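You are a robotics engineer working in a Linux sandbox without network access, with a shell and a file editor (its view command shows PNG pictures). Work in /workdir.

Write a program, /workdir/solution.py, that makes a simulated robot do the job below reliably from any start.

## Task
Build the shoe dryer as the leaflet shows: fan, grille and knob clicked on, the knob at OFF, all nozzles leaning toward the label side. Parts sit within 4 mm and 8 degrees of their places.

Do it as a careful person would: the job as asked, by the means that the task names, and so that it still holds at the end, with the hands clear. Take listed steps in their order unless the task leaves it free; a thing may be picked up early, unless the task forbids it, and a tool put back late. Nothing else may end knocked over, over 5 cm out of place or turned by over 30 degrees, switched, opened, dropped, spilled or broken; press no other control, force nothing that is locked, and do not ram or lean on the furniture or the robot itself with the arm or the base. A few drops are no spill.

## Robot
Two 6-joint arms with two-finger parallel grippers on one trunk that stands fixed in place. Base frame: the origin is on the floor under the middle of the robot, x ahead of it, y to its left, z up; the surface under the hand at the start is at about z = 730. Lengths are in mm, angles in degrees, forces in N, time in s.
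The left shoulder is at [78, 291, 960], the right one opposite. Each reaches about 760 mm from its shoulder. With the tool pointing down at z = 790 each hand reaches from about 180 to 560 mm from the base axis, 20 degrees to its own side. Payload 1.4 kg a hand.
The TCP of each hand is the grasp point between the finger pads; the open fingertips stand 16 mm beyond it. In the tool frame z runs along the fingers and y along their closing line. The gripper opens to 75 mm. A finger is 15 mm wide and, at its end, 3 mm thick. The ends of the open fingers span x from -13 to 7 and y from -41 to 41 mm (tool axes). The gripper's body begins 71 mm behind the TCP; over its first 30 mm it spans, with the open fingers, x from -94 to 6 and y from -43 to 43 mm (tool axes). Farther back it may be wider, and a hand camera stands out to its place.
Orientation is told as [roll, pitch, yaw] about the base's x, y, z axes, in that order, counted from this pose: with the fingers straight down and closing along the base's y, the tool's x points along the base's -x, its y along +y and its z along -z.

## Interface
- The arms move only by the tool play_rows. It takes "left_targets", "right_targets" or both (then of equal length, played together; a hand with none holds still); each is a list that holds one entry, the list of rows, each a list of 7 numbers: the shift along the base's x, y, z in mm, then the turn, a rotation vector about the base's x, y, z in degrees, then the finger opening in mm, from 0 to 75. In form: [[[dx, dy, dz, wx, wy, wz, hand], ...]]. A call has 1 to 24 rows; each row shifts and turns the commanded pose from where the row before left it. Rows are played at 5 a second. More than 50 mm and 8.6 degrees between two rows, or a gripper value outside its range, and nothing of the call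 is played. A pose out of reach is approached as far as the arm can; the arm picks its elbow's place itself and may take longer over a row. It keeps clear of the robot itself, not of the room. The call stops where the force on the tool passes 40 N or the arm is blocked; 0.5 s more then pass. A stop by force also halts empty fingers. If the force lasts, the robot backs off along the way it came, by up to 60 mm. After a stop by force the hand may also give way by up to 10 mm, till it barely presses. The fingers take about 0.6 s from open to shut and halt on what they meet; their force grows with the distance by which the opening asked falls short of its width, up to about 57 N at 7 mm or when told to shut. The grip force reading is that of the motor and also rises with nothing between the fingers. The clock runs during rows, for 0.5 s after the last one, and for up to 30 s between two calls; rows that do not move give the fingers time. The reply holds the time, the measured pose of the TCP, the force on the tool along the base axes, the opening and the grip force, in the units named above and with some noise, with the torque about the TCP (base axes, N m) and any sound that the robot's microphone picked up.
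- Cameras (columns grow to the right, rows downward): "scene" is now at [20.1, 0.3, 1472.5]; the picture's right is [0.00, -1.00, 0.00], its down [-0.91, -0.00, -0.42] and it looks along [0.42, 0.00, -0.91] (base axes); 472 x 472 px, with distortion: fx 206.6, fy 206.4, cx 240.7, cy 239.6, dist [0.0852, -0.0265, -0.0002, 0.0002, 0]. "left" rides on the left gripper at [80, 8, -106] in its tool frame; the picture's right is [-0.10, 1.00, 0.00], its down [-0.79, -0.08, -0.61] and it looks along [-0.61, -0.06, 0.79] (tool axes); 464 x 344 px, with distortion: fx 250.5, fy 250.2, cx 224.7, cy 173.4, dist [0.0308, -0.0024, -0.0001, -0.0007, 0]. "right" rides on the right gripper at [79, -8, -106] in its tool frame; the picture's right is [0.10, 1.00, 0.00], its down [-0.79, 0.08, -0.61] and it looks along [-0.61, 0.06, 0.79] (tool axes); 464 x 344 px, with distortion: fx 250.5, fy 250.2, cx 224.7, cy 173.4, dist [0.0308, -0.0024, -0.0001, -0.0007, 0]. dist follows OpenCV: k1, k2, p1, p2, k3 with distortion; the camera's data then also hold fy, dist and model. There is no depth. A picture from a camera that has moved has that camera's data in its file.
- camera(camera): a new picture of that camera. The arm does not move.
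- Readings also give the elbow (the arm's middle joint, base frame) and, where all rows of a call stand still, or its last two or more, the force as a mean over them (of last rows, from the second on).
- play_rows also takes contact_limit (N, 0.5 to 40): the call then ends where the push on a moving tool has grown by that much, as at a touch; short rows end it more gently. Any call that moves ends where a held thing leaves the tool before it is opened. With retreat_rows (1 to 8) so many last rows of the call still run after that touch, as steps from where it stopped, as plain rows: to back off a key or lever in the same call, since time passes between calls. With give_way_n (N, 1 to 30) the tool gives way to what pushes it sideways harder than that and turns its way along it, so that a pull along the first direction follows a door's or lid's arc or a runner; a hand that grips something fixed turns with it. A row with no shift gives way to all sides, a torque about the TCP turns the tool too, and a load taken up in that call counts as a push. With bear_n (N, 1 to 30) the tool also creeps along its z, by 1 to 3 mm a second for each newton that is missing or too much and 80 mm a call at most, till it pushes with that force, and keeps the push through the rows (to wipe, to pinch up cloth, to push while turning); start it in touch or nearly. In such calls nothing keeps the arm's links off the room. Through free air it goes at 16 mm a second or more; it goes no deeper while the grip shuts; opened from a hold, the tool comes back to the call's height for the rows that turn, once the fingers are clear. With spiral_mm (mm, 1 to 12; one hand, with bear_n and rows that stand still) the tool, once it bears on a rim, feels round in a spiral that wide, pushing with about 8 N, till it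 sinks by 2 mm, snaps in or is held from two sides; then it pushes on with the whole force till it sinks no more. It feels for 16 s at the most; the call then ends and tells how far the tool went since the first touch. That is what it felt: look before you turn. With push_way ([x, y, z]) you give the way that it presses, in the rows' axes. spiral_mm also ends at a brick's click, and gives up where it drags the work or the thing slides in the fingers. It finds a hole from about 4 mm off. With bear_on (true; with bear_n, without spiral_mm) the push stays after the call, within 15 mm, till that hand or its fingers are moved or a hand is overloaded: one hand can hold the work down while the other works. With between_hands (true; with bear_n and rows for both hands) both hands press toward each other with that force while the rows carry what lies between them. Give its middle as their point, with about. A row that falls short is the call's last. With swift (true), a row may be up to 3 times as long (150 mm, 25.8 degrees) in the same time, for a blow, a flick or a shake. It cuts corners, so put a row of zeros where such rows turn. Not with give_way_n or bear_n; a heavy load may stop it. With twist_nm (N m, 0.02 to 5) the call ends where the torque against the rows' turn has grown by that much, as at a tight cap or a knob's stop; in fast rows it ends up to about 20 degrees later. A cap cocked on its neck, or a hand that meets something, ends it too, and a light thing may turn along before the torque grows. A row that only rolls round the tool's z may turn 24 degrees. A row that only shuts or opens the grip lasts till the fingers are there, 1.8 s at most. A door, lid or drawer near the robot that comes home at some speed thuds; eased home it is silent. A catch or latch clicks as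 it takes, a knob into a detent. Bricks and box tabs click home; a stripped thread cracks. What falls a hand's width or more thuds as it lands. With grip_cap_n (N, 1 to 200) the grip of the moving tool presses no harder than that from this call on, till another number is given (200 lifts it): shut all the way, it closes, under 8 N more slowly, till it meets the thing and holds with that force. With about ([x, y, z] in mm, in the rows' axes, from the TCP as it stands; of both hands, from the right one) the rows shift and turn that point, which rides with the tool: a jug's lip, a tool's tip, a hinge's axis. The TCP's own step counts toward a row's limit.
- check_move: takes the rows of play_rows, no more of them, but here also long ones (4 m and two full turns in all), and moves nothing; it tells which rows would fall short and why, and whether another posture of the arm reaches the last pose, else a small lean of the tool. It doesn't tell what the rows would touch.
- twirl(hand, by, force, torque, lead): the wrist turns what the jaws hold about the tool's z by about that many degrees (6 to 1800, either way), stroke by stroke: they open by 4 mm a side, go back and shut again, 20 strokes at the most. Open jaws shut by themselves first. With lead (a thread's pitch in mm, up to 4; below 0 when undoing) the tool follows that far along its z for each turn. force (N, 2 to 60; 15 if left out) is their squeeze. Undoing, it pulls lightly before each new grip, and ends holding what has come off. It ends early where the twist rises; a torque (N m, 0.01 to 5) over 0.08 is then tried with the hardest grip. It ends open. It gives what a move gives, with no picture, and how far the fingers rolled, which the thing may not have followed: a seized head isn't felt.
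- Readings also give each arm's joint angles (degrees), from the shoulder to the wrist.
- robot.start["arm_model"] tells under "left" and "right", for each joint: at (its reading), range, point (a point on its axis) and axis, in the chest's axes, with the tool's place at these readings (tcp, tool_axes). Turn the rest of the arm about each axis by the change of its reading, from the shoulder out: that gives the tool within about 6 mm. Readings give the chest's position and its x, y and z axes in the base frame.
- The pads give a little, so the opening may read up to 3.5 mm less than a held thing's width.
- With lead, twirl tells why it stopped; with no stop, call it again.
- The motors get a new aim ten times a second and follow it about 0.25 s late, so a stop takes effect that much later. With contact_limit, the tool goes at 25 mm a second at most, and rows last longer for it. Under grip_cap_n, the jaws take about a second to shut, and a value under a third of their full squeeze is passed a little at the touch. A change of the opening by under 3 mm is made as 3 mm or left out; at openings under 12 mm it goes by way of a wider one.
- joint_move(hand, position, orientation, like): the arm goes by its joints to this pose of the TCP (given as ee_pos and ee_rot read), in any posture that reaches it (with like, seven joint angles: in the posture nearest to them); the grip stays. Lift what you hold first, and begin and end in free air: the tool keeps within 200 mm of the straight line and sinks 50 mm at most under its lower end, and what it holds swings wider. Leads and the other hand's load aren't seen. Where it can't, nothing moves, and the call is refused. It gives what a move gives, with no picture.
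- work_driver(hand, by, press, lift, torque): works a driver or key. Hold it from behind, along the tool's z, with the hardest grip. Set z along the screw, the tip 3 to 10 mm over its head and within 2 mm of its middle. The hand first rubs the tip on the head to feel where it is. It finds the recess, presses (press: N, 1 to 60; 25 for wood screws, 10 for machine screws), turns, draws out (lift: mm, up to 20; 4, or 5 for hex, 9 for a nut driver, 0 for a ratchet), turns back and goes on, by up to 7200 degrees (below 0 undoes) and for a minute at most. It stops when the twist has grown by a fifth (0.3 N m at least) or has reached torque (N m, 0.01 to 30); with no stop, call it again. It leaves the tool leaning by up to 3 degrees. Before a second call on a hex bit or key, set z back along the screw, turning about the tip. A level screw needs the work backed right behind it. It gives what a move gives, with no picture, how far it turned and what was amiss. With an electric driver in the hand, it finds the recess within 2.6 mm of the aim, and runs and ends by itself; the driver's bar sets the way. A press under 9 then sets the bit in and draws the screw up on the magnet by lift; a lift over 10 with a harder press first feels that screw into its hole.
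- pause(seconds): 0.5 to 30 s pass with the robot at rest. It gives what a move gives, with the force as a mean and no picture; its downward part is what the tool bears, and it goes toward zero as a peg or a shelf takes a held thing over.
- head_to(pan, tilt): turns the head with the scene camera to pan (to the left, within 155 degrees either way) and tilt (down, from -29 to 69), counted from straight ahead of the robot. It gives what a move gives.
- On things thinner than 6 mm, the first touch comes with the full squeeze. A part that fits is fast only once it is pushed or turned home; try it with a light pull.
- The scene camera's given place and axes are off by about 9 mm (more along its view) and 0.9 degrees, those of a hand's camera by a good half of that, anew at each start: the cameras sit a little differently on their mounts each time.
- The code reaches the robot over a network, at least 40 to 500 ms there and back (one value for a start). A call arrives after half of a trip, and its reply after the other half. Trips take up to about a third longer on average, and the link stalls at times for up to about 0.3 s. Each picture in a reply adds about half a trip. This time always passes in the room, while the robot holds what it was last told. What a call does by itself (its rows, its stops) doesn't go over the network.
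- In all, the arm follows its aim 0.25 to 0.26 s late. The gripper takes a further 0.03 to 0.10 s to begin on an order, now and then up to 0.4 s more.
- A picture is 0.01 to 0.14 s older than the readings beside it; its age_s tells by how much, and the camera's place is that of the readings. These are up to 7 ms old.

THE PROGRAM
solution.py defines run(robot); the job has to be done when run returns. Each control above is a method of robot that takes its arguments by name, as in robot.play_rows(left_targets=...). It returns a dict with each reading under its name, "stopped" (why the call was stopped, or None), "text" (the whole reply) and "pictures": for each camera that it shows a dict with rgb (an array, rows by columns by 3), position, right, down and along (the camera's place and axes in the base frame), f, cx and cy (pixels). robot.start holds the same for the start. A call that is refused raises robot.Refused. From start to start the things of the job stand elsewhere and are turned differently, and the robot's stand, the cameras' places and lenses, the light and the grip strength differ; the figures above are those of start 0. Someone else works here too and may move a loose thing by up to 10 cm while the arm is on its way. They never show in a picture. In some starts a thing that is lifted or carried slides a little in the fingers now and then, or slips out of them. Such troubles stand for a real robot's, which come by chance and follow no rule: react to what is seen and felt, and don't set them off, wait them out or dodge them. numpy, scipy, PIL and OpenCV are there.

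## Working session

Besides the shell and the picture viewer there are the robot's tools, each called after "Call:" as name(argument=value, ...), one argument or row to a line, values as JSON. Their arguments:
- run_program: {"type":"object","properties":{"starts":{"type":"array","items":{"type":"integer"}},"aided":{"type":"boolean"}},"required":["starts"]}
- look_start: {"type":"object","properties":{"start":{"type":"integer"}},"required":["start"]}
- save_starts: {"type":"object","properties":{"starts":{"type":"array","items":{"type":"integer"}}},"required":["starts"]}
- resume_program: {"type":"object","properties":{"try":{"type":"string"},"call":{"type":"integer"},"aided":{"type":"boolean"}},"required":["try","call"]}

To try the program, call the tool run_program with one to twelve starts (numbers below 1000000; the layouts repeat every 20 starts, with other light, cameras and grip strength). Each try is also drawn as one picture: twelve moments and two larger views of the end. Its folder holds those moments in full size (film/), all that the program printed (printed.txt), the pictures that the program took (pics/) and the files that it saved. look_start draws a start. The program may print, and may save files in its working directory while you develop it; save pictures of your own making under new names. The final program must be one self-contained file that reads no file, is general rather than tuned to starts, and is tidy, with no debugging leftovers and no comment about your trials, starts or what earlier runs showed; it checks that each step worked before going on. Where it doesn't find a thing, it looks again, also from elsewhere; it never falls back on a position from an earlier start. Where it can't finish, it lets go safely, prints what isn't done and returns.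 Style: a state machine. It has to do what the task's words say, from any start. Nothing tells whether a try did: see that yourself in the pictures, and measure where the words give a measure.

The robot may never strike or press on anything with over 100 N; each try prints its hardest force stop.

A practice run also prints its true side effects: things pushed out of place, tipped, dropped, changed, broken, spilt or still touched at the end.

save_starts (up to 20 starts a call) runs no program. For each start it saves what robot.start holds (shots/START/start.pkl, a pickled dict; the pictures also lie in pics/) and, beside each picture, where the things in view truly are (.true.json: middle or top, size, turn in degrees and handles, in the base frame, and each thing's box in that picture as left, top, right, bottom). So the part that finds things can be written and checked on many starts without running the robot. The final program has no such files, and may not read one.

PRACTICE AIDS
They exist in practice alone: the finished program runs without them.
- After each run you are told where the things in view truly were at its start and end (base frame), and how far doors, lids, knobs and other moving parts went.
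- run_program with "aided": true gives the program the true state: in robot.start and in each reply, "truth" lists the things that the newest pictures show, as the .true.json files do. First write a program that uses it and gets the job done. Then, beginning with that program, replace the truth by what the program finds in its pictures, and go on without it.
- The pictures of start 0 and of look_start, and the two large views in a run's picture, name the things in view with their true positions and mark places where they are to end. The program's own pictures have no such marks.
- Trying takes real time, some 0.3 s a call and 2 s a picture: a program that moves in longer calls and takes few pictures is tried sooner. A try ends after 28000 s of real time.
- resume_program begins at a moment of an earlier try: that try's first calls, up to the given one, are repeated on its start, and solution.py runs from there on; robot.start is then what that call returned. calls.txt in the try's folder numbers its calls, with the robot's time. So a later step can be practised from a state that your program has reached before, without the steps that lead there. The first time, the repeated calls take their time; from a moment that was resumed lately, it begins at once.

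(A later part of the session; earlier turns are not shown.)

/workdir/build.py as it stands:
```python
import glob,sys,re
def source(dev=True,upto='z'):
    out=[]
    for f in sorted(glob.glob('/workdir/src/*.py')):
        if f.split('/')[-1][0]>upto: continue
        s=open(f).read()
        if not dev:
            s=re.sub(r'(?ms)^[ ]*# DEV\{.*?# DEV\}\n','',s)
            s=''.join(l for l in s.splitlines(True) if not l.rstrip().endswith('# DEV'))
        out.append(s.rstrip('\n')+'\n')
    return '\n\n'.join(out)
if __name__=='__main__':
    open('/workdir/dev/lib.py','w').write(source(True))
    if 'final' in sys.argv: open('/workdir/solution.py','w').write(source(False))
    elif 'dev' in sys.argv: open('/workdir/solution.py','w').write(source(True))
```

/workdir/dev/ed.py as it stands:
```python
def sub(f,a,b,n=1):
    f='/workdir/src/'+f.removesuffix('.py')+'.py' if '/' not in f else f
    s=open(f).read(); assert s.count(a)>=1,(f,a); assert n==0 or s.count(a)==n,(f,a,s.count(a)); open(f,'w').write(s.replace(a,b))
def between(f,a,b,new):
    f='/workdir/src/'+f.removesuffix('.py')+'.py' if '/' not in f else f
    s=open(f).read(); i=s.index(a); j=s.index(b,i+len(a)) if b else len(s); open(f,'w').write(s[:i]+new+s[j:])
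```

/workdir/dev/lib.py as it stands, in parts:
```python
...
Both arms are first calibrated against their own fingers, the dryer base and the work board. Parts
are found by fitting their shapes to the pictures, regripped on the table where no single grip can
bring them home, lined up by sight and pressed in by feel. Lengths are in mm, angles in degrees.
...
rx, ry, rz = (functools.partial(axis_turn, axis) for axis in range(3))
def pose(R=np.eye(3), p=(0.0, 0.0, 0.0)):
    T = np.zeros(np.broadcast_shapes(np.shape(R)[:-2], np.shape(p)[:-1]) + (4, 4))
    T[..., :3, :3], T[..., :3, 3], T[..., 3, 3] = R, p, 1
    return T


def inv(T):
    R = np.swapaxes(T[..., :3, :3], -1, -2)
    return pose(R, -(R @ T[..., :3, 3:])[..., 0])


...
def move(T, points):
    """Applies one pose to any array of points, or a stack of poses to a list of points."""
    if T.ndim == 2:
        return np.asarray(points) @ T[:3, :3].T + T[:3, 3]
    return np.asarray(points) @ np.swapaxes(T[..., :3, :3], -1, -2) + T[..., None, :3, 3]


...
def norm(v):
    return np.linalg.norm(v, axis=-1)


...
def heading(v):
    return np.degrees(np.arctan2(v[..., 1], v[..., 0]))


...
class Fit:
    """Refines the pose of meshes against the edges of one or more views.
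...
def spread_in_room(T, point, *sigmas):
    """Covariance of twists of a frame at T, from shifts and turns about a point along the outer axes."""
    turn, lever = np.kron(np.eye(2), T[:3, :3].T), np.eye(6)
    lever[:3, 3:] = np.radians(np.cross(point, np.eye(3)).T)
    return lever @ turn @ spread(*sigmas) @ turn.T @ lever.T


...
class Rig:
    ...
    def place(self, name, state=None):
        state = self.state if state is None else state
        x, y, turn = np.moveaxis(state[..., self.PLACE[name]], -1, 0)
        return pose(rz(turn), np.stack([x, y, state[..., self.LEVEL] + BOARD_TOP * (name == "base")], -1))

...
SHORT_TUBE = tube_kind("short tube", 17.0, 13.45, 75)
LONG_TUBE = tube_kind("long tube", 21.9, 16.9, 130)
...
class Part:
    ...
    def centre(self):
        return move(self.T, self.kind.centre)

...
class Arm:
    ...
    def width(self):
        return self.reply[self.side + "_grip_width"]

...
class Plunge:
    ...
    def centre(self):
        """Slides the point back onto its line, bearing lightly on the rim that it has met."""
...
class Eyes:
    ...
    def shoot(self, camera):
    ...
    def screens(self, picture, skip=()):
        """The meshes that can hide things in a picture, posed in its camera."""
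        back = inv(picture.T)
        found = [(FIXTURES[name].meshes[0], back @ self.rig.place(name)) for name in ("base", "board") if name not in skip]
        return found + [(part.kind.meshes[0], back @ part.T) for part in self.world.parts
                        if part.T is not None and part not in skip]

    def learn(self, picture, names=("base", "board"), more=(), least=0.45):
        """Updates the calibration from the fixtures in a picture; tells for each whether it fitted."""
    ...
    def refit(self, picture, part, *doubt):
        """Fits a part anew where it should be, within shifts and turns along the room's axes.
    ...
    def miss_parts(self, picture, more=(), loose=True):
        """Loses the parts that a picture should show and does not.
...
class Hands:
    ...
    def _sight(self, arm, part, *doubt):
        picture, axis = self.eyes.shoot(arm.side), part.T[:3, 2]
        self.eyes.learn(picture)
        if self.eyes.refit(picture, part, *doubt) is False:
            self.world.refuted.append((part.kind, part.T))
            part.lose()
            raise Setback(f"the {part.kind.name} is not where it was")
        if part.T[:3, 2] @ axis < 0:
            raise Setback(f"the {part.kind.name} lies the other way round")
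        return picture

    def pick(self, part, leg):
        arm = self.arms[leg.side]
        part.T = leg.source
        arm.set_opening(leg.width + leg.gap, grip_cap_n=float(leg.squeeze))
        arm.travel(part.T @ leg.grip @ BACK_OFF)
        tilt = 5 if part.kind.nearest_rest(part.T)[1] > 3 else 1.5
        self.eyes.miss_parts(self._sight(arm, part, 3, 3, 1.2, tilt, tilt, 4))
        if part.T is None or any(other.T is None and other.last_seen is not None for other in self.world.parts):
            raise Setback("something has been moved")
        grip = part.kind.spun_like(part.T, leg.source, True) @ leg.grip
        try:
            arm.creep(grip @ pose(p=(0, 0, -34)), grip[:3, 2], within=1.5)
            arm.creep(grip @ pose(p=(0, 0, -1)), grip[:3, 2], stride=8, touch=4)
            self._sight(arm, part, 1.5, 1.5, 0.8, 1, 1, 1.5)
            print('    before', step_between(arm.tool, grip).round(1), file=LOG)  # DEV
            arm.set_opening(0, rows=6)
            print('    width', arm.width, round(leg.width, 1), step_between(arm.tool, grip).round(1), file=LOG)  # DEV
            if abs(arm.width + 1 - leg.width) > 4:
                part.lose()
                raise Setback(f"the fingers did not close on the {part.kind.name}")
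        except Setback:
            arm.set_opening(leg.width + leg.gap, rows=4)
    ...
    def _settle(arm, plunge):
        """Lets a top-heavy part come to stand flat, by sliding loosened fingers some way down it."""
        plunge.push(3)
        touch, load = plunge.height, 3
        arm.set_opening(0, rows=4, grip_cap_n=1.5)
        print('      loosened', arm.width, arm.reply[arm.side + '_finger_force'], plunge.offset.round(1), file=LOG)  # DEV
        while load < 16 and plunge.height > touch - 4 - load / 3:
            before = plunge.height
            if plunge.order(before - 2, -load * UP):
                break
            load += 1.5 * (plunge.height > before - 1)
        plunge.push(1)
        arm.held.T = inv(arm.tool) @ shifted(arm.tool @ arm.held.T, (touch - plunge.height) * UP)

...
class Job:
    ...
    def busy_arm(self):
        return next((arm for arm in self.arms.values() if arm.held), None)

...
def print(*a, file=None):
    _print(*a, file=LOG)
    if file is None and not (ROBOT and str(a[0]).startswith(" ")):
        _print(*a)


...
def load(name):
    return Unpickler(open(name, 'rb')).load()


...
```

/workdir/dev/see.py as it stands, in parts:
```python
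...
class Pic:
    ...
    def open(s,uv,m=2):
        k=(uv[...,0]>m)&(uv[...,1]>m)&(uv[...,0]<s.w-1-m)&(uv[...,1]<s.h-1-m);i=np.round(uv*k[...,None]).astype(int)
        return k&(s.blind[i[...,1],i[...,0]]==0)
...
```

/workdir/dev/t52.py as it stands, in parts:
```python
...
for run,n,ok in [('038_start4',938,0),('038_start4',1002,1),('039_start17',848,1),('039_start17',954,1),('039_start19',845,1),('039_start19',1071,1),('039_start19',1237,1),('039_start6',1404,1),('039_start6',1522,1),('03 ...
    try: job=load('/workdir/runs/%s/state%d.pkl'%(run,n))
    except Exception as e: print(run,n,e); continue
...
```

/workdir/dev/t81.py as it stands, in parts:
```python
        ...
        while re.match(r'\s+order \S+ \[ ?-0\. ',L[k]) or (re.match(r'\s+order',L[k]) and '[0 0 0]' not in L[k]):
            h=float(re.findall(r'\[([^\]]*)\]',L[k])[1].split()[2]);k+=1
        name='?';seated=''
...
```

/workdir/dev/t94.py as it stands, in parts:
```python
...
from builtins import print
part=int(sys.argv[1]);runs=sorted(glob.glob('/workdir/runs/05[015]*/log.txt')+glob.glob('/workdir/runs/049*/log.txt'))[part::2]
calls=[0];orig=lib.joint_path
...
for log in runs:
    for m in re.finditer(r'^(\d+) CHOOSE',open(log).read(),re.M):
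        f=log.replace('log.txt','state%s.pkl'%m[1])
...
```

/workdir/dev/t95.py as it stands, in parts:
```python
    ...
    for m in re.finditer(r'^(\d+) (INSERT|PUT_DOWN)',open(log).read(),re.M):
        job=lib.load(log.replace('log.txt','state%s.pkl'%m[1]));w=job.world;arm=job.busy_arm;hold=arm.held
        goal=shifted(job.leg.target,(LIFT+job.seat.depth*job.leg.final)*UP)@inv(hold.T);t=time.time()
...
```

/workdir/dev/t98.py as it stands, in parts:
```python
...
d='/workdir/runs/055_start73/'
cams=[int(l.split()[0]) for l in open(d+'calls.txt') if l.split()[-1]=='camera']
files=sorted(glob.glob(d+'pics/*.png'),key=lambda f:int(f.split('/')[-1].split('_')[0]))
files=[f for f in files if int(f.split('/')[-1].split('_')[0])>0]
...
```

```bash
cd /workdir; cat > dev/truth56.py <<'E'
# start: base yaw at end, tubes at start (x,y,yaw; standing only), tubes at end (x,y,yaw)
T={'056_start79':(-90,[(609,126,29),(675,-357,48),(333,-420,123)],[(494,-21,-90),(496,-237,96),(581,-75,91),(579,-185,89)]),
'056_start81':(-91,[(456,327,87),(446,-212,-90),(532,382,24),(510,-333,-111)],[(400,143,89),(394,-73,-87),(484,87,89),(481,-21,-91)]),
'056_start83':(-96,[(624,261,171),(543,-283,-34),(624,194,-156),(382,-417,-124)],[(515,68,84),(494,-148,84),(595,5,-96),(584,-103,-94)]),
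'056_start84':(-89,[(556,345,-137),(574,-243,126),(555,222,140),(296,-339,90)],[(451,74,92),(454,-142,88),(537,23,90),(538,-88,90)]),
'056_start85':(-88,[(604,289,-33),(578,-232,-107),(658,207,-74),(367,-391,66)],[(499,66,-88),(505,-151,-87),(586,16,-89),(588,-95,91)]),
'056_start86':(-92,[(551,454,0),(612,-292,-31),(520,388,1),(533,-336,20)],[(464,182,-93),(456,-32,87),(547,127,-93),(543,18,88)]),
'056_start87':(-90,[(640,218,-103),(633,-330,117),(585,174,116),(523,-345,-23)],[(497,37,-90),(496,-180,91),(581,-16,87),(581,-126,-91)]),
'056_start93':(-90,[(633,-219,106),(542,399,77),(582,-369,-17)],[(496,128,-90),(494,-89,91),(580,76,90),(580,-36,-88)]),
'055_start72':(-91,[(562,169,110),(572,-297,-116),(595,279,178),(569,-477,-163)],[(452,25,88),(447,-191,-90),(537,-30,93),(534,-140,-92)]),
'055_start71':(-90,[(511,158,15),(606,-441,87),(588,167,-92),(487,-489,-13)],[(446,28,-91),(446,-188,91),(531,-24,-90),(530,-135,91)]),
}
E
cat > dev/t99.py <<'E'
import lib,glob,json,re
from lib import *
from builtins import print
from truth56 import T as TR
wrap=lambda a:(a+90)%180-90
def data(f):
    j=json.load(open(f[:-3]+'json'));j['rgb']=cv2.imread(f)[...,::-1];return j
class R:
    def camera(s,camera): return {'pictures':{camera:data(s.f)}}
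for run,(byaw,first,last) in TR.items():
    d='/workdir/runs/%s/'%run;log=open(d+'log.txt',errors='ignore').read()
    cams=[int(l.split()[0]) for l in open(d+'calls.txt') if l.split()[-1]=='camera']
    files=[f for f in sorted(glob.glob(d+'pics/*.png'),key=lambda f:int(f.split('/')[-1].split('_')[0])) if int(f.split('/')[-1].split('_')[0])>0]
    pic=dict(zip(cams,files))
    job0=lib.load(d+'state%s.pkl'%re.search(r'^(\d+) CHOOSE',log,re.M)[1])
    for m in re.finditer(r'^(\d+) CHECK.*\n((?: .*\n)*)(\d+) CHOOSE',log,re.M):
        if 'tube' not in m[2]: continue
        job=lib.load(d+'state%s.pkl'%m[3]);part=job.part;side=job.leg.side;arm=job.arms[side]
        x,y,yaw=min(last,key=lambda t:norm(part.centre[:2]-t[:2]));true=wrap(yaw-byaw)
        src=job.leg.source;p0=job0.world.parts[job.world.parts.index(part)]
        f0=min(first,key=lambda t:norm(p0.centre[:2]-t[:2]));e0=wrap(heading(p0.T[:2,0])-f0[2]) if norm(p0.centre[:2]-f0[:2])<15 else np.nan
        job.eyes.robot=r=R();r.f=pic[max(c for c in pic if c<=int(m[3]))];p=job.eyes.shoot(side)
        base=job.rig.place('base');out=[]
        for s in (2,10):
          for st in (-6,6):
            start=part.T@pose(rz(st))
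            fit=Fit([(p,inv(p.T),job.eyes.screens(p,[part]),.01)],part.kind.meshes,start,spread_in_room(part.T,part.kind.centre,1,1,2,2,2,s),prior=part.T,reaches=(4,3,2,2,2,2))
            out.append(wrap(heading((inv(base)@fit.T)[:2,0])))
        print(run,part.kind.name[:5],'w %d'%job.leg.width,'find err %5.1f'%e0,'true %d'%true,np.round(out,1),'sd %.1f'%np.sqrt(fit.doubt[5,5]),round(fit.quality,2))
E
cd dev; timeout 560 python3 t99.py 2>&1 | tail -44
```

```text
056_start79 long  w 41 find err   nan true 1 [0.1 0.1 1.9 1.2] sd 5.7 0.9
056_start79 long  w 41 find err  -0.1 true -1 [-0.  -0.1 -0.7 -0.2] sd 3.4 0.8
056_start79 short w 25 find err  -2.1 true 0 [-0.  -0.  -0.3 -0.2] sd 4.8 0.55
056_start79 short w 32 find err  -9.5 true 6 [0.4 0.4 3.6 3.5] sd 5.2 0.79
056_start81 long  w 41 find err  -1.6 true 0 [-0.7 -0.7 -1.1 -1.7] sd 1.8 0.88
056_start81 long  w 41 find err   0.1 true 0 [0.  0.  0.1 0. ] sd 1.7 0.88
056_start81 short w 32 find err  -0.5 true 0 [-0.1 -0.2 -1.  -0.8] sd 2.0 0.82
056_start81 short w 32 find err   0.8 true 4 [0.7 0.7 3.2 4.7] sd 2.8 0.85
056_start83 long  w 41 find err  -1.1 true 0 [-0.2 -0.2 -3.5 -3.2] sd 5.6 0.77
056_start83 long  w 41 find err   0.3 true 2 [0.1 0.3 1.1 1.5] sd 3.8 0.95
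056_start83 short w 25 find err  -2.2 true 0 [-0.1 -0.1  5.8  5.8] sd 4.4 0.64
056_start83 short w 25 find err  -0.0 true 0 [-0.3 -0.3 -4.6 -5.5] sd 4.0 0.86
056_start84 long  w 41 find err  -0.7 true -1 [ 0.  0. -0. -0.] sd 1.8 0.83
056_start84 long  w 41 find err   1.5 true -1 [-0.3 -0.3 -1.3 -1.3] sd 2.8 0.78
056_start84 short w 32 find err   2.9 true -3 [-0.4 -0.4 -1.7 -1.9] sd 2.8 0.91
056_start84 short w 26 find err  -7.1 true 1 [0.7 0.7 3.2 3. ] sd 2.7 0.61
056_start85 long  w 41 find err  -0.5 true -1 [-0.2 -0.2 -0.9  0.7] sd 3.8 0.78
056_start85 long  w 41 find err   1.1 true -1 [-0.   0.   1.5  1.7] sd 5.0 0.97
056_start85 short w 32 find err  -5.3 true 1 [0.7 0.7 2.7 2.6] sd 2.6 0.91
056_start85 short w 25 find err  -2.6 true 0 [ 0.2  0.2  0.5 -0.6] sd 4.4 0.61
056_start86 long  w 42 find err  -0.2 true -1 [-0.1 -0.3 -0.6 -0.5] sd 2.1 0.89
056_start86 long  w 32 find err   0.5 true 0 [ 0.3  0.3  0.9 -1.6] sd 5.1 0.83
056_start86 short w 25 find err  -0.4 true -1 [0.1 0.2 1.1 1. ] sd 3.7 0.64
056_start86 short w 25 find err  -0.0 true -1 [0.2 0.2 1.4 1.5] sd 3.4 0.78
056_start87 long  w 42 find err   1.1 true -1 [-0.3 -0.4 -2.1 -2.1] sd 3.2 0.79
056_start87 long  w 41 find err   0.2 true -3 [-0.2 -0.2 -2.8 -2.7] sd 5.8 0.91
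056_start87 short w 32 find err  -3.7 true 1 [ 0.1  0.1 -0.2  0.2] sd 4.1 0.88
056_start87 short w 32 find err   2.7 true 0 [0.1 0.1 0.4 0.6] sd 3.5 0.82
056_start93 long  w 41 find err  -0.9 true 2 [ 0.   0.  -0.4 -0.4] sd 6.7 0.94
056_start93 long  w 41 find err  -1.7 true 0 [0.  0.  0.2 0.2] sd 3.0 0.88
056_start93 short w 25 find err   nan true 0 [-0.2 -0.2 -0.8 -0.8] sd 2.4 0.81
056_start93 short w 32 find err  -0.1 true 1 [ 0.1  0.   0.  -0.1] sd 3.9 0.8
055_start72 long  w 32 find err   1.4 true 4 [0.2 0.2 5.2 5.2] sd 5.3 0.88
055_start72 long  w 41 find err  -0.9 true -1 [0.  0.  0.6 0.6] sd 5.7 0.77
055_start72 short w 25 find err  -0.5 true -1 [0.1 0.2 0.5 0.6] sd 2.4 0.76
055_start72 short w 32 find err  -3.9 true 1 [0.9 0.9 3.2 3.1] sd 2.4 0.94
055_start71 long  w 41 find err  -1.7 true 0 [-0.2 -0.2 -2.3 -2.2] sd 6.5 0.76
055_start71 long  w 41 find err   0.9 true 1 [0.1 0.1 0.2 1.5] sd 1.7 0.84
055_start71 short w 25 find err   1.3 true -1 [-0.2 -0.2 -3.8 -1.3] sd 3.0 0.63
055_start71 short w 32 find err   0.0 true 1 [-0.  -0.   0.  -0.1] sd 3.8 0.74
```

```bash
cd /workdir; sed -n '/def refit/,/def see_hold/p' src/i_eyes.py | head -50; cat > dev/t100.py <<'E'
import lib,glob,json,re
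from lib import *
from builtins import print
from truth56 import T as TR
wrap=lambda a:(a+90)%180-90
def data(f):
    j=json.load(open(f[:-3]+'json'));j['rgb']=cv2.imread(f)[...,::-1];return j
class R:
    def camera(s,camera): return {'pictures':{camera:data(s.f)}}
lib.show=lambda *a:None
rows=[]
for run,(byaw,first,last) in TR.items():
    d='/workdir/runs/%s/'%run;log=open(d+'log.txt',errors='ignore').read()
    cams=[int(l.split()[0]) for l in open(d+'calls.txt') if l.split()[-1]=='camera']
    files=[f for f in sorted(glob.glob(d+'pics/*.png'),key=lambda f:int(f.split('/')[-1].split('_')[0])) if int(f.split('/')[-1].split('_')[0])>0]
    pic=dict(zip(cams,files))
    for m in re.finditer(r'^(\d+) CHOOSE.*\n(?: .*\n)*(\d+) PICK.*\n((?: .*\n)*)(\d+) CARRY.*\n(?: .*\n)*(\d+) (INSERT|PUT_DOWN)',log,re.M):
        if 'tube' not in m[3]: continue
        after=lib.load(d+'state%s.pkl'%m[5]);i=after.world.parts.index(after.part);side=after.leg.side;hold=after.busy_arm.held
        shots=[pic[c] for c in sorted(pic) if int(m[2])<c<=int(m[4])];out=[]
        for s1,s2 in ((4,1.5),(10,1.5),(10,4),(10,10),(6,4)):
            job=lib.load(d+'state%s.pkl'%m[1]);part=job.world.parts[i];f0=min(first,key=lambda t:norm(part.centre[:2]-t[:2]))
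            if norm(part.centre[:2]-f0[:2])>15 or abs(part.T[2,2])<.9: break
            err=lambda:wrap(heading(part.T[:2,0])-f0[2]);e0=err()
            job.eyes.robot=r=R();job.arms[side].reply[side+'_grip_width']=hold.width+1+hold.gap
            r.f=shots[0];p=job.eyes.shoot(side);job.eyes.learn(p);job.eyes.refit(p,part,3,3,1.2,1.5,1.5,s1)
            r.f=shots[1];p=job.eyes.shoot(side);job.eyes.learn(p);job.eyes.refit(p,part,1.5,1.5,.8,1,1,s2);out.append(err())
        if out: rows.append([e0]+out);print(run,part.kind.name[:5],round(hold.width),np.round(rows[-1],1)) if abs(np.array(rows[-1])).max()>3 else 0
rows=np.array(rows);print(len(rows),np.sqrt((rows**2).mean(0)),abs(rows).max(0))
E
cd dev; timeout 570 python3 t100.py 2>&1 | tail -30
```

```text
    def refit(self, picture, part, *doubt):
        """Fits a part anew where it should be, within shifts and turns along the room's axes.

        Tells whether it is there; None means that the picture does not show the place.
        """
        kind, screens, back = part.kind, self.screens(picture, [part]), inv(picture.T)
        if coverage(picture, kind, part.T, screens)[0] < 0.15:
            print('    refit hidden', kind.name, file=LOG)  # DEV
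            return None
        doubt, views = spread_in_room(part.T, kind.centre, *doubt), [(picture, back, screens, 0.01)]
        rough = scant(picture, kind.meshes, back @ part.T)
        fit = Fit(views, kind.meshes, part.T, doubt, rough=rough)
        if fit.quality < 0.65:
            start = picture.T @ search_pose(picture, kind.meshes, back @ part.T, 3 * doubt, self.rng)
            fit = max(fit, Fit(views, kind.meshes, start, 3 * doubt, prior=part.T, rough=rough), key=lambda fit: fit.quality)
        there = bool(fit.quality > (0.27 if kind is FAN else 0.4) and coverage(picture, kind, fit.T, screens)[1] > 0.55)
        print('    refit', kind.name, there, fit.count, round(fit.quality, 2), step_between(part.T, fit.T).round(1), round(fit.matches[0][2], 2), file=LOG)  # DEV
        show(picture, [(kind.meshes, back @ fit.T)], kind.name)  # DEV
        if there:
            part.T = with_line(fit.T, [picture])[0] if kind is KNOB else fit.T
        return there

    def see_hold(self, arm, *doubt, spin=0.0):
056_start79 short 32 [-9.5 -7.5 -0.8  0.7  1.5 -5.4]
056_start84 short 32 [2.9 3.1 3.4 2.  0.2 1.7]
056_start84 short 26 [-7.1 -5.2 -2.9 -1.2  0.4 -1.8]
056_start85 short 32 [-5.3 -3.7 -1.6  0.1  2.9 -1.2]
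056_start85 short 26 [-2.6 -1.  -0.5 -1.6 -3.2 -1.8]
056_start86 long  42 [-0.2  1.4  1.8  2.9  4.5  2.6]
056_start87 long  42 [1.1 1.7 2.4 2.6 4.  2.4]
056_start87 short 32 [-3.7 -2.6  0.9 -0.5 -3.2 -1.1]
056_start93 long  42 [-0.9 -0.3 -0.3 -0.4 -3.8 -0.7]
055_start72 short 32 [-3.9 -2.6 -2.2 -1.1 -0.1 -1.1]
055_start71 long  42 [-1.7 -2.6 -3.9 -3.9 -4.5 -3.5]
38 [2.57 1.98 1.5  1.32 2.05 1.57] [9.51 7.47 3.86 3.9  4.55 5.4 ]
```

```bash
cd /workdir; cat > /tmp/e1.py <<'E'
from ed import *
sub('k_hands','''        self.eyes.miss_parts(self._sight(arm, part, 3, 3, 1.2, tilt, tilt, 4))
''','''        spin = 10 if part.kind in (SHORT_TUBE, LONG_TUBE) else 4
        self.eyes.miss_parts(self._sight(arm, part, 3, 3, 1.2, tilt, tilt, spin))
''')
sub('k_hands','self._sight(arm, part, 1.5, 1.5, 0.8, 1, 1, 1.5)','self._sight(arm, part, 1.5, 1.5, 0.8, 1, 1, 0.4 * spin)')
E
cd dev; PYTHONPATH=. python3 /tmp/e1.py; cd ..; python3 build.py > /dev/null; cat > dev/t101.py <<'E'
import lib,glob,re
from lib import *
from builtins import print
for f in sorted(glob.glob('/workdir/runs/05[0156]*/log.txt')+glob.glob('/workdir/runs/049*/log.txt')):
    log=open(f,errors='ignore').read()
    for m in re.finditer(r'^(\d+) PUT_DOWN.*\n((?: .*\n)*)(.*)',log,re.M):
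        if 'loosened' not in m[2]: continue
        try: job=lib.load(f.replace('log.txt','state%s.pkl'%m[1]))
        except Exception: continue
        h=job.busy_arm.held;g=inv(h.T);fell='not where' in m[3]
        o=[re.findall(r'\[([^\]]*)\]',l) for l in m[2].split('\n') if 'order' in l or 'loosened' in l]
        k=[i for i,x in enumerate(o) if len(x)==1][0]
        touch=np.array(o[k][0].split(),float);end=np.array(o[-1][1].split(),float)
        hh=re.search(r'hold \[.*?\] \[(.*?)\]',m[2])[1]
        if 'large' in h.part.kind.name or fell: print(f[14:25],h.part.kind.name[:5],'FELL' if fell else '    ','pads',move(g,(0,0,9)).round(),'z',g[:3,2].round(2),'w%d'%h.width,'touch %.1f'%touch[2],'d',(end-touch).round(1),'q',re.search(r'hold \[.*?(\(-?\d+, \d+\))\]',m[2])[1])
        else: print('s',end='')
E
cd dev; python3 t101.py | sed 's/^s*//' | cut -c1-150; python3 t101.py | grep -o '^s*' | tr -d '\n' | wc -c
```

```text
049_start40 large      pads [ 0.  0. 22.] z [ 0.02 -0.52 -0.86] w43 touch 0.4 d [  1.2  -1.4 -11. ] q (34, 55)
049_start41 large      pads [-0.  2. 25.] z [-0.01  0.01 -1.  ] w42 touch -0.3 d [ 0.5  0.1 -7.3] q (20, 27)
049_start42 large      pads [ 0. -2. 23.] z [ 0.   -0.18 -0.98] w43 touch 1.3 d [ 0.2 -0.2 -6.4] q (92, 110)
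049_start43 large      pads [-0. -1. 25.] z [ 0.02 -0.37 -0.93] w43 touch 0.3 d [ 0.3  0.8 -8.3] q (100, 113)
049_start43 large      pads [-1. -3. 37.] z [ 0.33 -0.46 -0.82] w41 touch -1.1 d [ 0.7 -1.8 -6. ] q (57, 90)
049_start48 large      pads [-0. -7. 38.] z [-0.01  0.17 -0.99] w42 touch -0.3 d [ -0.4   0.4 -17.2] q (46, 94)
049_start48 large      pads [-0. -5. 36.] z [ 0.    0.34 -0.94] w42 touch 0.1 d [  0.9   0.  -14.6] q (60, 100)
049_start48 large FELL pads [-1.  1. 27.] z [ 0.23 -0.62 -0.75] w42 touch 1.2 d [ 1.7  0.4 -2.7] q (69, 101)
050_start50 large      pads [ 0. -4. 36.] z [ 0.01  0.16 -0.99] w42 touch 0.4 d [ 0.3  1.2 -9.9] q (35, 35)
050_start50 large      pads [-0. -6. 41.] z [-0.   -0.86 -0.5 ] w42 touch -1.4 d [ 0.1  0.3 -7.7] q (75, 100)
050_start60 large      pads [-0. -0. 23.] z [ 0.01 -0.5  -0.86] w43 touch -0.3 d [-0.3  0.3 -8.2] q (26, 76)
050_start62 large      pads [-0. -2. 24.] z [-0.   -0.18 -0.98] w42 touch 1.4 d [ 0.1 -0.7 -7.6] q (89, 110)
050_start96 large      pads [-0. -5. 40.] z [-0.01 -0.34 -0.94] w42 touch -0.9 d [ 0.3  0.5 -9.3] q (51, 88)
055_start71 large      pads [-0. -1. 25.] z [ 0.03 -0.78 -0.63] w43 touch 0.7 d [-0.3  0.  -8. ] q (44, 82)
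055_start71 large      pads [ 0.  2. 25.] z [-0.02  0.04 -1.  ] w42 touch 0.3 d [ 0.5  0.9 -7.5] q (20, 27)
055_start72 large      pads [ 0. -5. 39.] z [-0.    0.15 -0.99] w42 touch 0.4 d [ -0.3   0.7 -11.5] q (39, 40)
055_start73 large      pads [ 0. -1. 23.] z [ 0.01 -0.79 -0.62] w42 touch -1.3 d [  0.    1.  -11.9] q (44, 69)
055_start75 large      pads [-0. -4. 36.] z [ 0.01  0.48 -0.88] w42 touch 1.9 d [ 1.2 -0.5 -5.7] q (73, 96)
055_start82 large      pads [-0.  1. 24.] z [ 0.01 -0.19 -0.98] w43 touch 1.0 d [ 0.5 -0.5 -8. ] q (82, 96)
056_start79 large      pads [-0. -1. 24.] z [ 0.01 -0.78 -0.63] w42 touch 0.6 d [-0.4  0.  -6.8] q (52, 81)
056_start79 large      pads [-0. -0. 26.] z [ 0.01 -0.17 -0.98] w42 touch 0.1 d [ -0.9   1.3 -12.9] q (59, 80)
056_start81 large      pads [-0.  2. 28.] z [ 0.    0.07 -1.  ] w43 touch -3.7 d [ 0.6 -0.4 -7.5] q (25, 26)
056_start83 large FELL pads [-1. -2. 37.] z [ 0.45 -0.46 -0.77] w39 touch 1.3 d [  2.   -0.9 -11.6] q (64, 99)
056_start83 large      pads [ 1. -2. 27.] z [ 0.15 -0.31 -0.94] w43 touch -2.2 d [  0.1   1.5 -15.5] q (116, 137)
056_start84 large      pads [-0. -6. 40.] z [-0. -0. -1.] w42 touch -0.5 d [  2.5  -0.2 -13.4] q (57, 70)
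056_start86 large      pads [-0.  2. 31.] z [ 0.02  0.1  -1.  ] w43 touch -6.5 d [-0.2 -1.9 -7.9] q (21, 29)
056_start87 large      pads [-0. -7. 36.] z [ 0.03 -0.16 -0.99] w42 touch -0.3 d [  1.    1.3 -16.4] q (54, 74)
056_start93 large      pads [ 0. -0. 25.] z [-0.04 -0.77 -0.63] w43 touch -0.5 d [ 0.2  1.1 -7.9] q (51, 80)
056_start93 large FELL pads [-0.  1. 29.] z [-0.    0.07 -1.  ] w43 touch -3.9 d [ 0.3  0.9 -5.6] q (24, 27)
056_start93 large      pads [ 0. -1. 26.] z [ 0.   -0.16 -0.99] w43 touch -2.3 d [ 1.3 -1.9 -8.8] q (81, 108)
23
```

```bash
cd /workdir; python3 build.py dev
```

```text
(no output)
```

Call:
run_program(
  starts=[64,88,89,90,91,92,94,95],
)

```text
start 64: the program ran to its end; ended at 2089 s after 1208 calls; force stops 0; side effects: none; picture: runs/057_start64/film.png
truly, at the start (base frame, mm): white dryer base middle [492.0, -34.0, 775.0], turned -89.0 degrees; blue air filter middle [337.0, -1.0, 747.0], turned -89.0 degrees; short air tube middle [556.0, 345.0, 777.0], turned -137.0 degrees; small orange nozzle middle [355.0, 119.0, 771.0], turned -169.0 degrees; short air tube middle [574.0, -243.0, 777.0], turned 126.0 degrees; small orange nozzle middle [454.0, -254.0, 771.0], turned -165.0 degrees; long air tube middle [555.0, 222.0, 805.0], turned 140.0 degrees; large orange nozzle middle [453.0, 267.0, 780.0], turned 18.0 degrees; long air tube middle [296.0, -339.0, 805.0], turned 90.0 degrees; large orange nozzle middle [425.0, -418.0, 780.0], turned 151.0 degrees; black fan rotor middle [280.0, 64.0, 754.0], turned -75.0 degrees; grey fan grille middle [271.0, -90.0, 748.0], turned 40.0 degrees; black timer knob middle [306.0, -221.0, 748.0], turned -72.0 degrees; brown work board middle [437.0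, -34.0, 744.0], turned -89.0 degrees
truly, at the end (base frame, mm): white dryer base middle [492.0, -34.0, 775.0], turned -89.0 degrees; blue air filter middle [455.0, -2.0, 807.0], turned -85.0 degrees; short air tube middle [452.0, 74.0, 821.0], turned 90.0 degrees; small orange nozzle middle [442.0, 74.0, 876.0], turned -89.0 degrees; short air tube middle [454.0, -142.0, 821.0], turned 91.0 degrees; small orange nozzle middle [445.0, -141.0, 876.0], turned -89.0 degrees; long air tube middle [536.0, 23.0, 849.0], turned 90.0 degrees; large orange nozzle middle [519.0, 23.0, 940.0], turned -90.0 degrees; long air tube middle [538.0, -87.0, 849.0], turned 90.0 degrees; large orange nozzle middle [521.0, -86.0, 940.0], turned -91.0 degrees; grey fan grille middle [454.0, -2.0, 810.0], turned 178.0 degrees; black timer knob middle [451.0, -78.0, 809.0], turned -89.0 degrees
INSERT: the hand met something
PUT_DOWN: the small nozzle is not where it was
CHECK: the small nozzle does not sit right
INSERT: a move was stopped: stopped in row 5 (right hand): the held thing left the tool; the commanded pose is now the measured one
RECOVER: the large nozzle has slipped out

start 88: the program ran to its end; ended at 1714 s after 1324 calls; force stops 0; side effects: none; picture: runs/057_start88/film.png
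truly, at the start (base frame, mm): white dryer base middle [546.0, -88.0, 775.0], turned -2.0 degrees; blue air filter middle [337.0, 104.0, 747.0], turned -119.0 degrees; short air tube middle [618.0, 182.0, 777.0], turned 126.0 degrees; small orange nozzle middle [407.0, 139.0, 771.0], turned 93.0 degrees; short air tube middle [636.0, -281.0, 777.0], turned -56.0 degrees; small orange nozzle middle [416.0, -287.0, 771.0], turned 110.0 degrees; long air tube middle [672.0, 298.0, 795.0], turned -54.0 degrees; large orange nozzle middle [447.0, 251.0, 780.0], turned -144.0 degrees; long air tube middle [353.0, -377.0, 805.0], turned -98.0 degrees; large orange nozzle middle [479.0, -372.0, 780.0], turned -125.0 degrees; black fan rotor middle [446.0, 364.0, 754.0], turned 133.0 degrees; grey fan grille middle [320.0, -112.0, 749.0], turned 78.0 degrees; black timer knob middle [368.0, -208.0, 748.0], turned -162.0 degrees; brown work board middle [485.0, -52.0, 744.0], turned -91.0 degrees
truly, at the end (base frame, mm): white dryer base middle [546.0, -88.0, 775.0], turned -2.0 degrees; blue air filter middle [513.0, -124.0, 807.0], turned 88.0 degrees; short air tube middle [437.0, -123.0, 821.0], turned 177.0 degrees; small orange nozzle middle [436.0, -132.0, 876.0], turned -2.0 degrees; short air tube middle [653.0, -132.0, 821.0], turned -2.0 degrees; small orange nozzle middle [653.0, -143.0, 876.0], turned -2.0 degrees; long air tube middle [494.0, -41.0, 849.0], turned -2.0 degrees; large orange nozzle middle [493.0, -58.0, 940.0], turned -2.0 degrees; long air tube middle [604.0, -45.0, 849.0], turned 0.0 degrees; large orange nozzle middle [604.0, -62.0, 940.0], turned 3.0 degrees; grey fan grille middle [513.0, -125.0, 810.0], turned 7.0 degrees; black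 timer knob middle [589.0, -132.0, 809.0], turned -7.0 degrees
INSERT: the base is not where it was
INSERT: the base is not where it was

start 89: the program ran to its end; ended at 1498 s after 1003 calls; force stops 0; side effects: none; picture: runs/057_start89/film.png
truly, at the start (base frame, mm): white dryer base middle [535.0, 20.0, 775.0], turned -90.0 degrees; blue air filter middle [393.0, -132.0, 747.0], turned -28.0 degrees; short air tube middle [550.0, 335.0, 777.0], turned 111.0 degrees; small orange nozzle middle [532.0, 252.0, 771.0], turned 141.0 degrees; short air tube middle [702.0, -270.0, 743.0], turned -82.0 degrees; small orange nozzle middle [481.0, -173.0, 771.0], turned -76.0 degrees; long air tube middle [661.0, 352.0, 795.0], turned -129.0 degrees; large orange nozzle middle [425.0, 326.0, 784.0], turned -180.0 degrees; long air tube middle [371.0, -378.0, 805.0], turned 98.0 degrees; large orange nozzle middle [510.0, -261.0, 780.0], turned -19.0 degrees; black fan rotor middle [346.0, 383.0, 754.0], turned 44.0 degrees; grey fan grille middle [380.0, -32.0, 749.0], turned -90.0 degrees; black timer knob middle [323.0, -140.0, 748.0], turned 35.0 degrees
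truly, at the end (base frame, mm): white dryer base middle [535.0, 20.0, 775.0], turned -90.0 degrees; blue air filter middle [498.0, 52.0, 807.0], turned 1.0 degrees; short air tube middle [494.0, 128.0, 821.0], turned 90.0 degrees; small orange nozzle middle [484.0, 128.0, 876.0], turned -90.0 degrees; short air tube middle [495.0, -88.0, 821.0], turned -91.0 degrees; small orange nozzle middle [485.0, -88.0, 876.0], turned -90.0 degrees; long air tube middle [580.0, 75.0, 849.0], turned -93.0 degrees; large orange nozzle middle [564.0, 75.0, 940.0], turned -90.0 degrees; long air tube middle [579.0, -36.0, 849.0], turned 93.0 degrees; large orange nozzle middle [563.0, -36.0, 940.0], turned -89.0 degrees; grey fan grille middle [497.0, 52.0, 810.0], turned -76.0 degrees; black timer knob middle [493.0, -24.0, 809.0], turned -90.0 degrees

start 90: the program ran to its end; ended at 1461 s after 1078 calls; force stops 0; side effects: none; picture: runs/057_start90/film.png
truly, at the start (base frame, mm): white dryer base middle [485.0, -30.0, 775.0], turned -90.0 degrees; blue air filter middle [304.0, 143.0, 747.0], turned 126.0 degrees; short air tube middle [515.0, 224.0, 777.0], turned 49.0 degrees; small orange nozzle middle [378.0, 155.0, 771.0], turned 151.0 degrees; small orange nozzle middle [308.0, -266.0, 771.0], turned -147.0 degrees; long air tube middle [543.0, 336.0, 805.0], turned 12.0 degrees; large orange nozzle middle [451.0, 340.0, 780.0], turned 153.0 degrees; long air tube middle [470.0, -297.0, 805.0], turned -169.0 degrees; large orange nozzle middle [345.0, -540.0, 752.0], turned -118.0 degrees; black fan rotor middle [334.0, 47.0, 754.0], turned -134.0 degrees; grey fan grille middle [289.0, -64.0, 749.0], turned 115.0 degrees; black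 timer knob middle [282.0, -149.0, 748.0], turned 121.0 degrees; brown work board middle [430.0, -30.0, 744.0], turned -90.0 degrees
truly, at the end (base frame, mm): white dryer base middle [485.0, -30.0, 775.0], turned -90.0 degrees; blue air filter middle [448.0, 2.0, 807.0], turned 97.0 degrees; short air tube middle [445.0, 78.0, 821.0], turned 90.0 degrees; small orange nozzle middle [434.0, 77.0, 876.0], turned -90.0 degrees; short air tube middle [446.0, -138.0, 821.0], turned 90.0 degrees; small orange nozzle middle [436.0, -137.0, 876.0], turned -90.0 degrees; long air tube middle [531.0, 24.0, 849.0], turned 89.0 degrees; large orange nozzle middle [514.0, 24.0, 940.0], turned -90.0 degrees; long air tube middle [531.0, -86.0, 849.0], turned -89.0 degrees; large orange nozzle middle [514.0, -87.0, 940.0], turned -88.0 degrees; grey fan grille middle [447.0, 2.0, 810.0], turned 95.0 degrees; black timer knob middle [443.0, -74.0, 809.0], turned -90.0 degrees
PUT_DOWN: the large nozzle is not where it was

start 91: the program ran to its end; ended at 1490 s after 1155 calls; force stops 0; side effects: none; picture: runs/057_start91/film.png
truly, at the start (base frame, mm): white dryer base middle [485.0, -80.0, 775.0], turned -90.0 degrees; blue air filter middle [290.0, -41.0, 747.0], turned 175.0 degrees; short air tube middle [511.0, 158.0, 777.0], turned 16.0 degrees; small orange nozzle middle [444.0, 215.0, 771.0], turned -12.0 degrees; short air tube middle [606.0, -441.0, 767.0], turned 87.0 degrees; small orange nozzle middle [465.0, -299.0, 751.0], turned 66.0 degrees; long air tube middle [588.0, 167.0, 805.0], turned -92.0 degrees; large orange nozzle middle [409.0, 341.0, 770.0], turned 29.0 degrees; long air tube middle [487.0, -489.0,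 805.0], turned -12.0 degrees; large orange nozzle middle [482.0, -375.0, 754.0], turned 99.0 degrees; black fan rotor middle [273.0, 87.0, 754.0], turned -137.0 degrees; grey fan grille middle [330.0, -132.0, 749.0], turned -90.0 degrees; black timer knob middle [330.0, -207.0, 748.0], turned -140.0 degrees; brown work board middle [430.0, -80.0, 744.0], turned -90.0 degrees
truly, at the end (base frame, mm): white dryer base middle [485.0, -80.0, 775.0], turned -90.0 degrees; blue air filter middle [448.0, -48.0, 807.0], turned 124.0 degrees; short air tube middle [446.0, 28.0, 821.0], turned -90.0 degrees; small orange nozzle middle [436.0, 28.0, 876.0], turned -90.0 degrees; short air tube middle [445.0, -188.0, 821.0], turned 87.0 degrees; small orange nozzle middle [436.0, -188.0, 876.0], turned -90.0 degrees; long air tube middle [531.0, -25.0, 849.0], turned -90.0 degrees; large orange nozzle middle [514.0, -26.0, 940.0], turned -90.0 degrees; long air tube middle [531.0, -134.0, 849.0], turned 91.0 degrees; large orange nozzle middle [514.0, -135.0, 940.0], turned -90.0 degrees; grey fan grille middle [447.0, -48.0, 810.0], turned -76.0 degrees; black timer knob middle [443.0, -124.0, 809.0], turned -90.0 degrees

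start 92: the program ran to its end; ended at 1618 s after 1231 calls; force stops 0; side effects: none; picture: runs/057_start92/film.png
truly, at the start (base frame, mm): white dryer base middle [489.0, -85.0, 775.0], turned -92.0 degrees; blue air filter middle [325.0, 175.0, 747.0], turned 53.0 degrees; short air tube middle [562.0, 169.0, 777.0], turned 110.0 degrees; small orange nozzle middle [471.0, 141.0, 771.0], turned 169.0 degrees; short air tube middle [572.0, -297.0, 777.0], turned -116.0 degrees; small orange nozzle middle [462.0, -332.0, 771.0], turned 27.0 degrees; long air tube middle [595.0, 279.0, 805.0], turned 178.0 degrees; large orange nozzle middle [365.0, 263.0, 780.0], turned 148.0 degrees; long air tube middle [569.0, -477.0, 805.0], turned -163.0 degrees; large orange nozzle middle [436.0, -469.0, 780.0], turned -44.0 degrees; black fan rotor middle [318.0, 60.0, 754.0], turned 126.0 degrees; grey fan grille middle [296.0, -150.0, 749.0], turned -91.0 degrees; black timer knob middle [262.0, -261.0, 745.0], turned 91.0 degrees; brown work board middle [434.0, -83.0, 744.0], turned -92.0 degrees
truly, at the end (base frame, mm): white dryer base middle [490.0, -85.0, 775.0], turned -92.0 degrees; blue air filter middle [453.0, -52.0, 807.0], turned 39.0 degrees; short air tube middle [453.0, 25.0, 821.0], turned 89.0 degrees; small orange nozzle middle [442.0, 25.0, 876.0], turned -92.0 degrees; short air tube middle [448.0, -192.0, 821.0], turned -90.0 degrees; small orange nozzle middle [438.0, -191.0, 876.0], turned -91.0 degrees; long air tube middle [536.0, -30.0, 849.0], turned 90.0 degrees; large orange nozzle middle [520.0, -30.0, 940.0], turned -91.0 degrees; long air tube middle [534.0, -141.0, 849.0], turned -93.0 degrees;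 large orange nozzle middle [517.0, -141.0, 940.0], turned -92.0 degrees; grey fan grille middle [453.0, -52.0, 810.0], turned -97.0 degrees; black timer knob middle [447.0, -128.0, 809.0], turned -95.0 degrees
PICK: the grille is not where it was
PICK: the knob is not where it was

start 94: the program ran to its end; ended at 1525 s after 967 calls; force stops 0; side effects: none; picture: runs/057_start94/film.png
truly, at the start (base frame, mm): white dryer base middle [485.0, -130.0, 775.0], turned -90.0 degrees; blue air filter middle [263.0, -98.0, 745.0], turned -180.0 degrees; short air tube middle [570.0, 246.0, 777.0], turned -1.0 degrees; small orange nozzle middle [455.0, 118.0, 771.0], turned -32.0 degrees; short air tube middle [497.0, -370.0, 777.0], turned 49.0 degrees; small orange nozzle middle [385.0, -360.0, 775.0], turned -90.0 degrees; long air tube middle [539.0, 128.0, 805.0], turned 78.0 degrees; large orange nozzle middle [416.0, 334.0, 744.0], turned -169.0 degrees; long air tube middle [479.0, -536.0, 805.0], turned 3.0 degrees; large orange nozzle middle [466.0, -461.0, 780.0], turned -148.0 degrees; black fan rotor middle [327.0, 192.0, 754.0], turned 115.0 degrees; grey fan grille middle [283.0, -176.0, 749.0], turned -62.0 degrees; black timer knob middle [330.0, -257.0, 748.0], turned -140.0 degrees; brown work board middle [430.0, -130.0, 744.0], turned -90.0 degrees
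truly, at the end (base frame, mm): white dryer base middle [485.0, -130.0, 775.0], turned -90.0 degrees; blue air filter middle [447.0, -98.0, 807.0], turned -62.0 degrees; short air tube middle [445.0, -23.0, 821.0], turned -89.0 degrees; small orange nozzle middle [435.0, -24.0, 876.0], turned -90.0 degrees; short air tube middle [444.0, -238.0, 821.0], turned 90.0 degrees; small orange nozzle middle [435.0, -238.0, 876.0], turned -90.0 degrees; long air tube middle [531.0, -76.0, 849.0], turned 90.0 degrees; large orange nozzle middle [514.0, -77.0, 940.0], turned -90.0 degrees; long air tube middle [530.0, -185.0, 849.0], turned 90.0 degrees; large orange nozzle middle [513.0, -185.0, 940.0], turned -90.0 degrees; grey fan grille middle [447.0, -98.0, 810.0], turned -72.0 degrees; black timer knob middle [443.0, -174.0, 809.0], turned -89.0 degrees

start 95: the program ran to its end; ended at 1371 s after 1038 calls; force stops 0; side effects: none; picture: runs/057_start95/film.png
truly, at the start (base frame, mm): white dryer base middle [435.0, 70.0, 775.0], turned -90.0 degrees; blue air filter middle [208.0, 167.0, 744.0], turned 47.0 degrees; short air tube middle [489.0, 327.0, 777.0], turned 25.0 degrees; small orange nozzle middle [335.0, 300.0, 775.0], turned -90.0 degrees; short air tube middle [570.0, -225.0, 767.0], turned 166.0 degrees; small orange nozzle middle [399.0, -145.0, 771.0], turned 23.0 degrees; long air tube middle [488.0, 455.0, 805.0], turned 77.0 degrees; large orange nozzle middle [281.0, 444.0, 780.0], turned -38.0 degrees; long air tube middle [442.0, -349.0, 805.0], turned 141.0 degrees; large orange nozzle middle [401.0, -240.0, 780.0], turned 17.0 degrees; black fan rotor middle [423.0, 378.0, 754.0], turned -38.0 degrees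; grey fan grille middle [240.0, 29.0, 749.0], turned 169.0 degrees; black timer knob middle [269.0, -111.0, 748.0], turned 36.0 degrees; brown work board middle [380.0, 70.0, 744.0], turned -90.0 degrees
truly, at the end (base frame, mm): white dryer base middle [435.0, 70.0, 775.0], turned -90.0 degrees; blue air filter middle [397.0, 102.0, 807.0], turned -64.0 degrees; short air tube middle [395.0, 177.0, 821.0], turned -89.0 degrees; small orange nozzle middle [385.0, 177.0, 876.0], turned -90.0 degrees; short air tube middle [395.0, -38.0, 821.0], turned -92.0 degrees; small orange nozzle middle [385.0, -38.0, 876.0], turned -90.0 degrees; long air tube middle [480.0, 125.0, 849.0], turned 89.0 degrees; large orange nozzle middle [463.0, 125.0, 940.0], turned -90.0 degrees; long air tube middle [480.0, 14.0, 849.0], turned -92.0 degrees; large orange nozzle middle [463.0, 13.0, 940.0], turned -90.0 degrees; grey fan grille middle [397.0, 102.0, 810.0], turned -160.0 degrees; black timer knob middle [393.0, 26.0, 809.0], turned -90.0 degrees
PICK: the knob is not where it was
```

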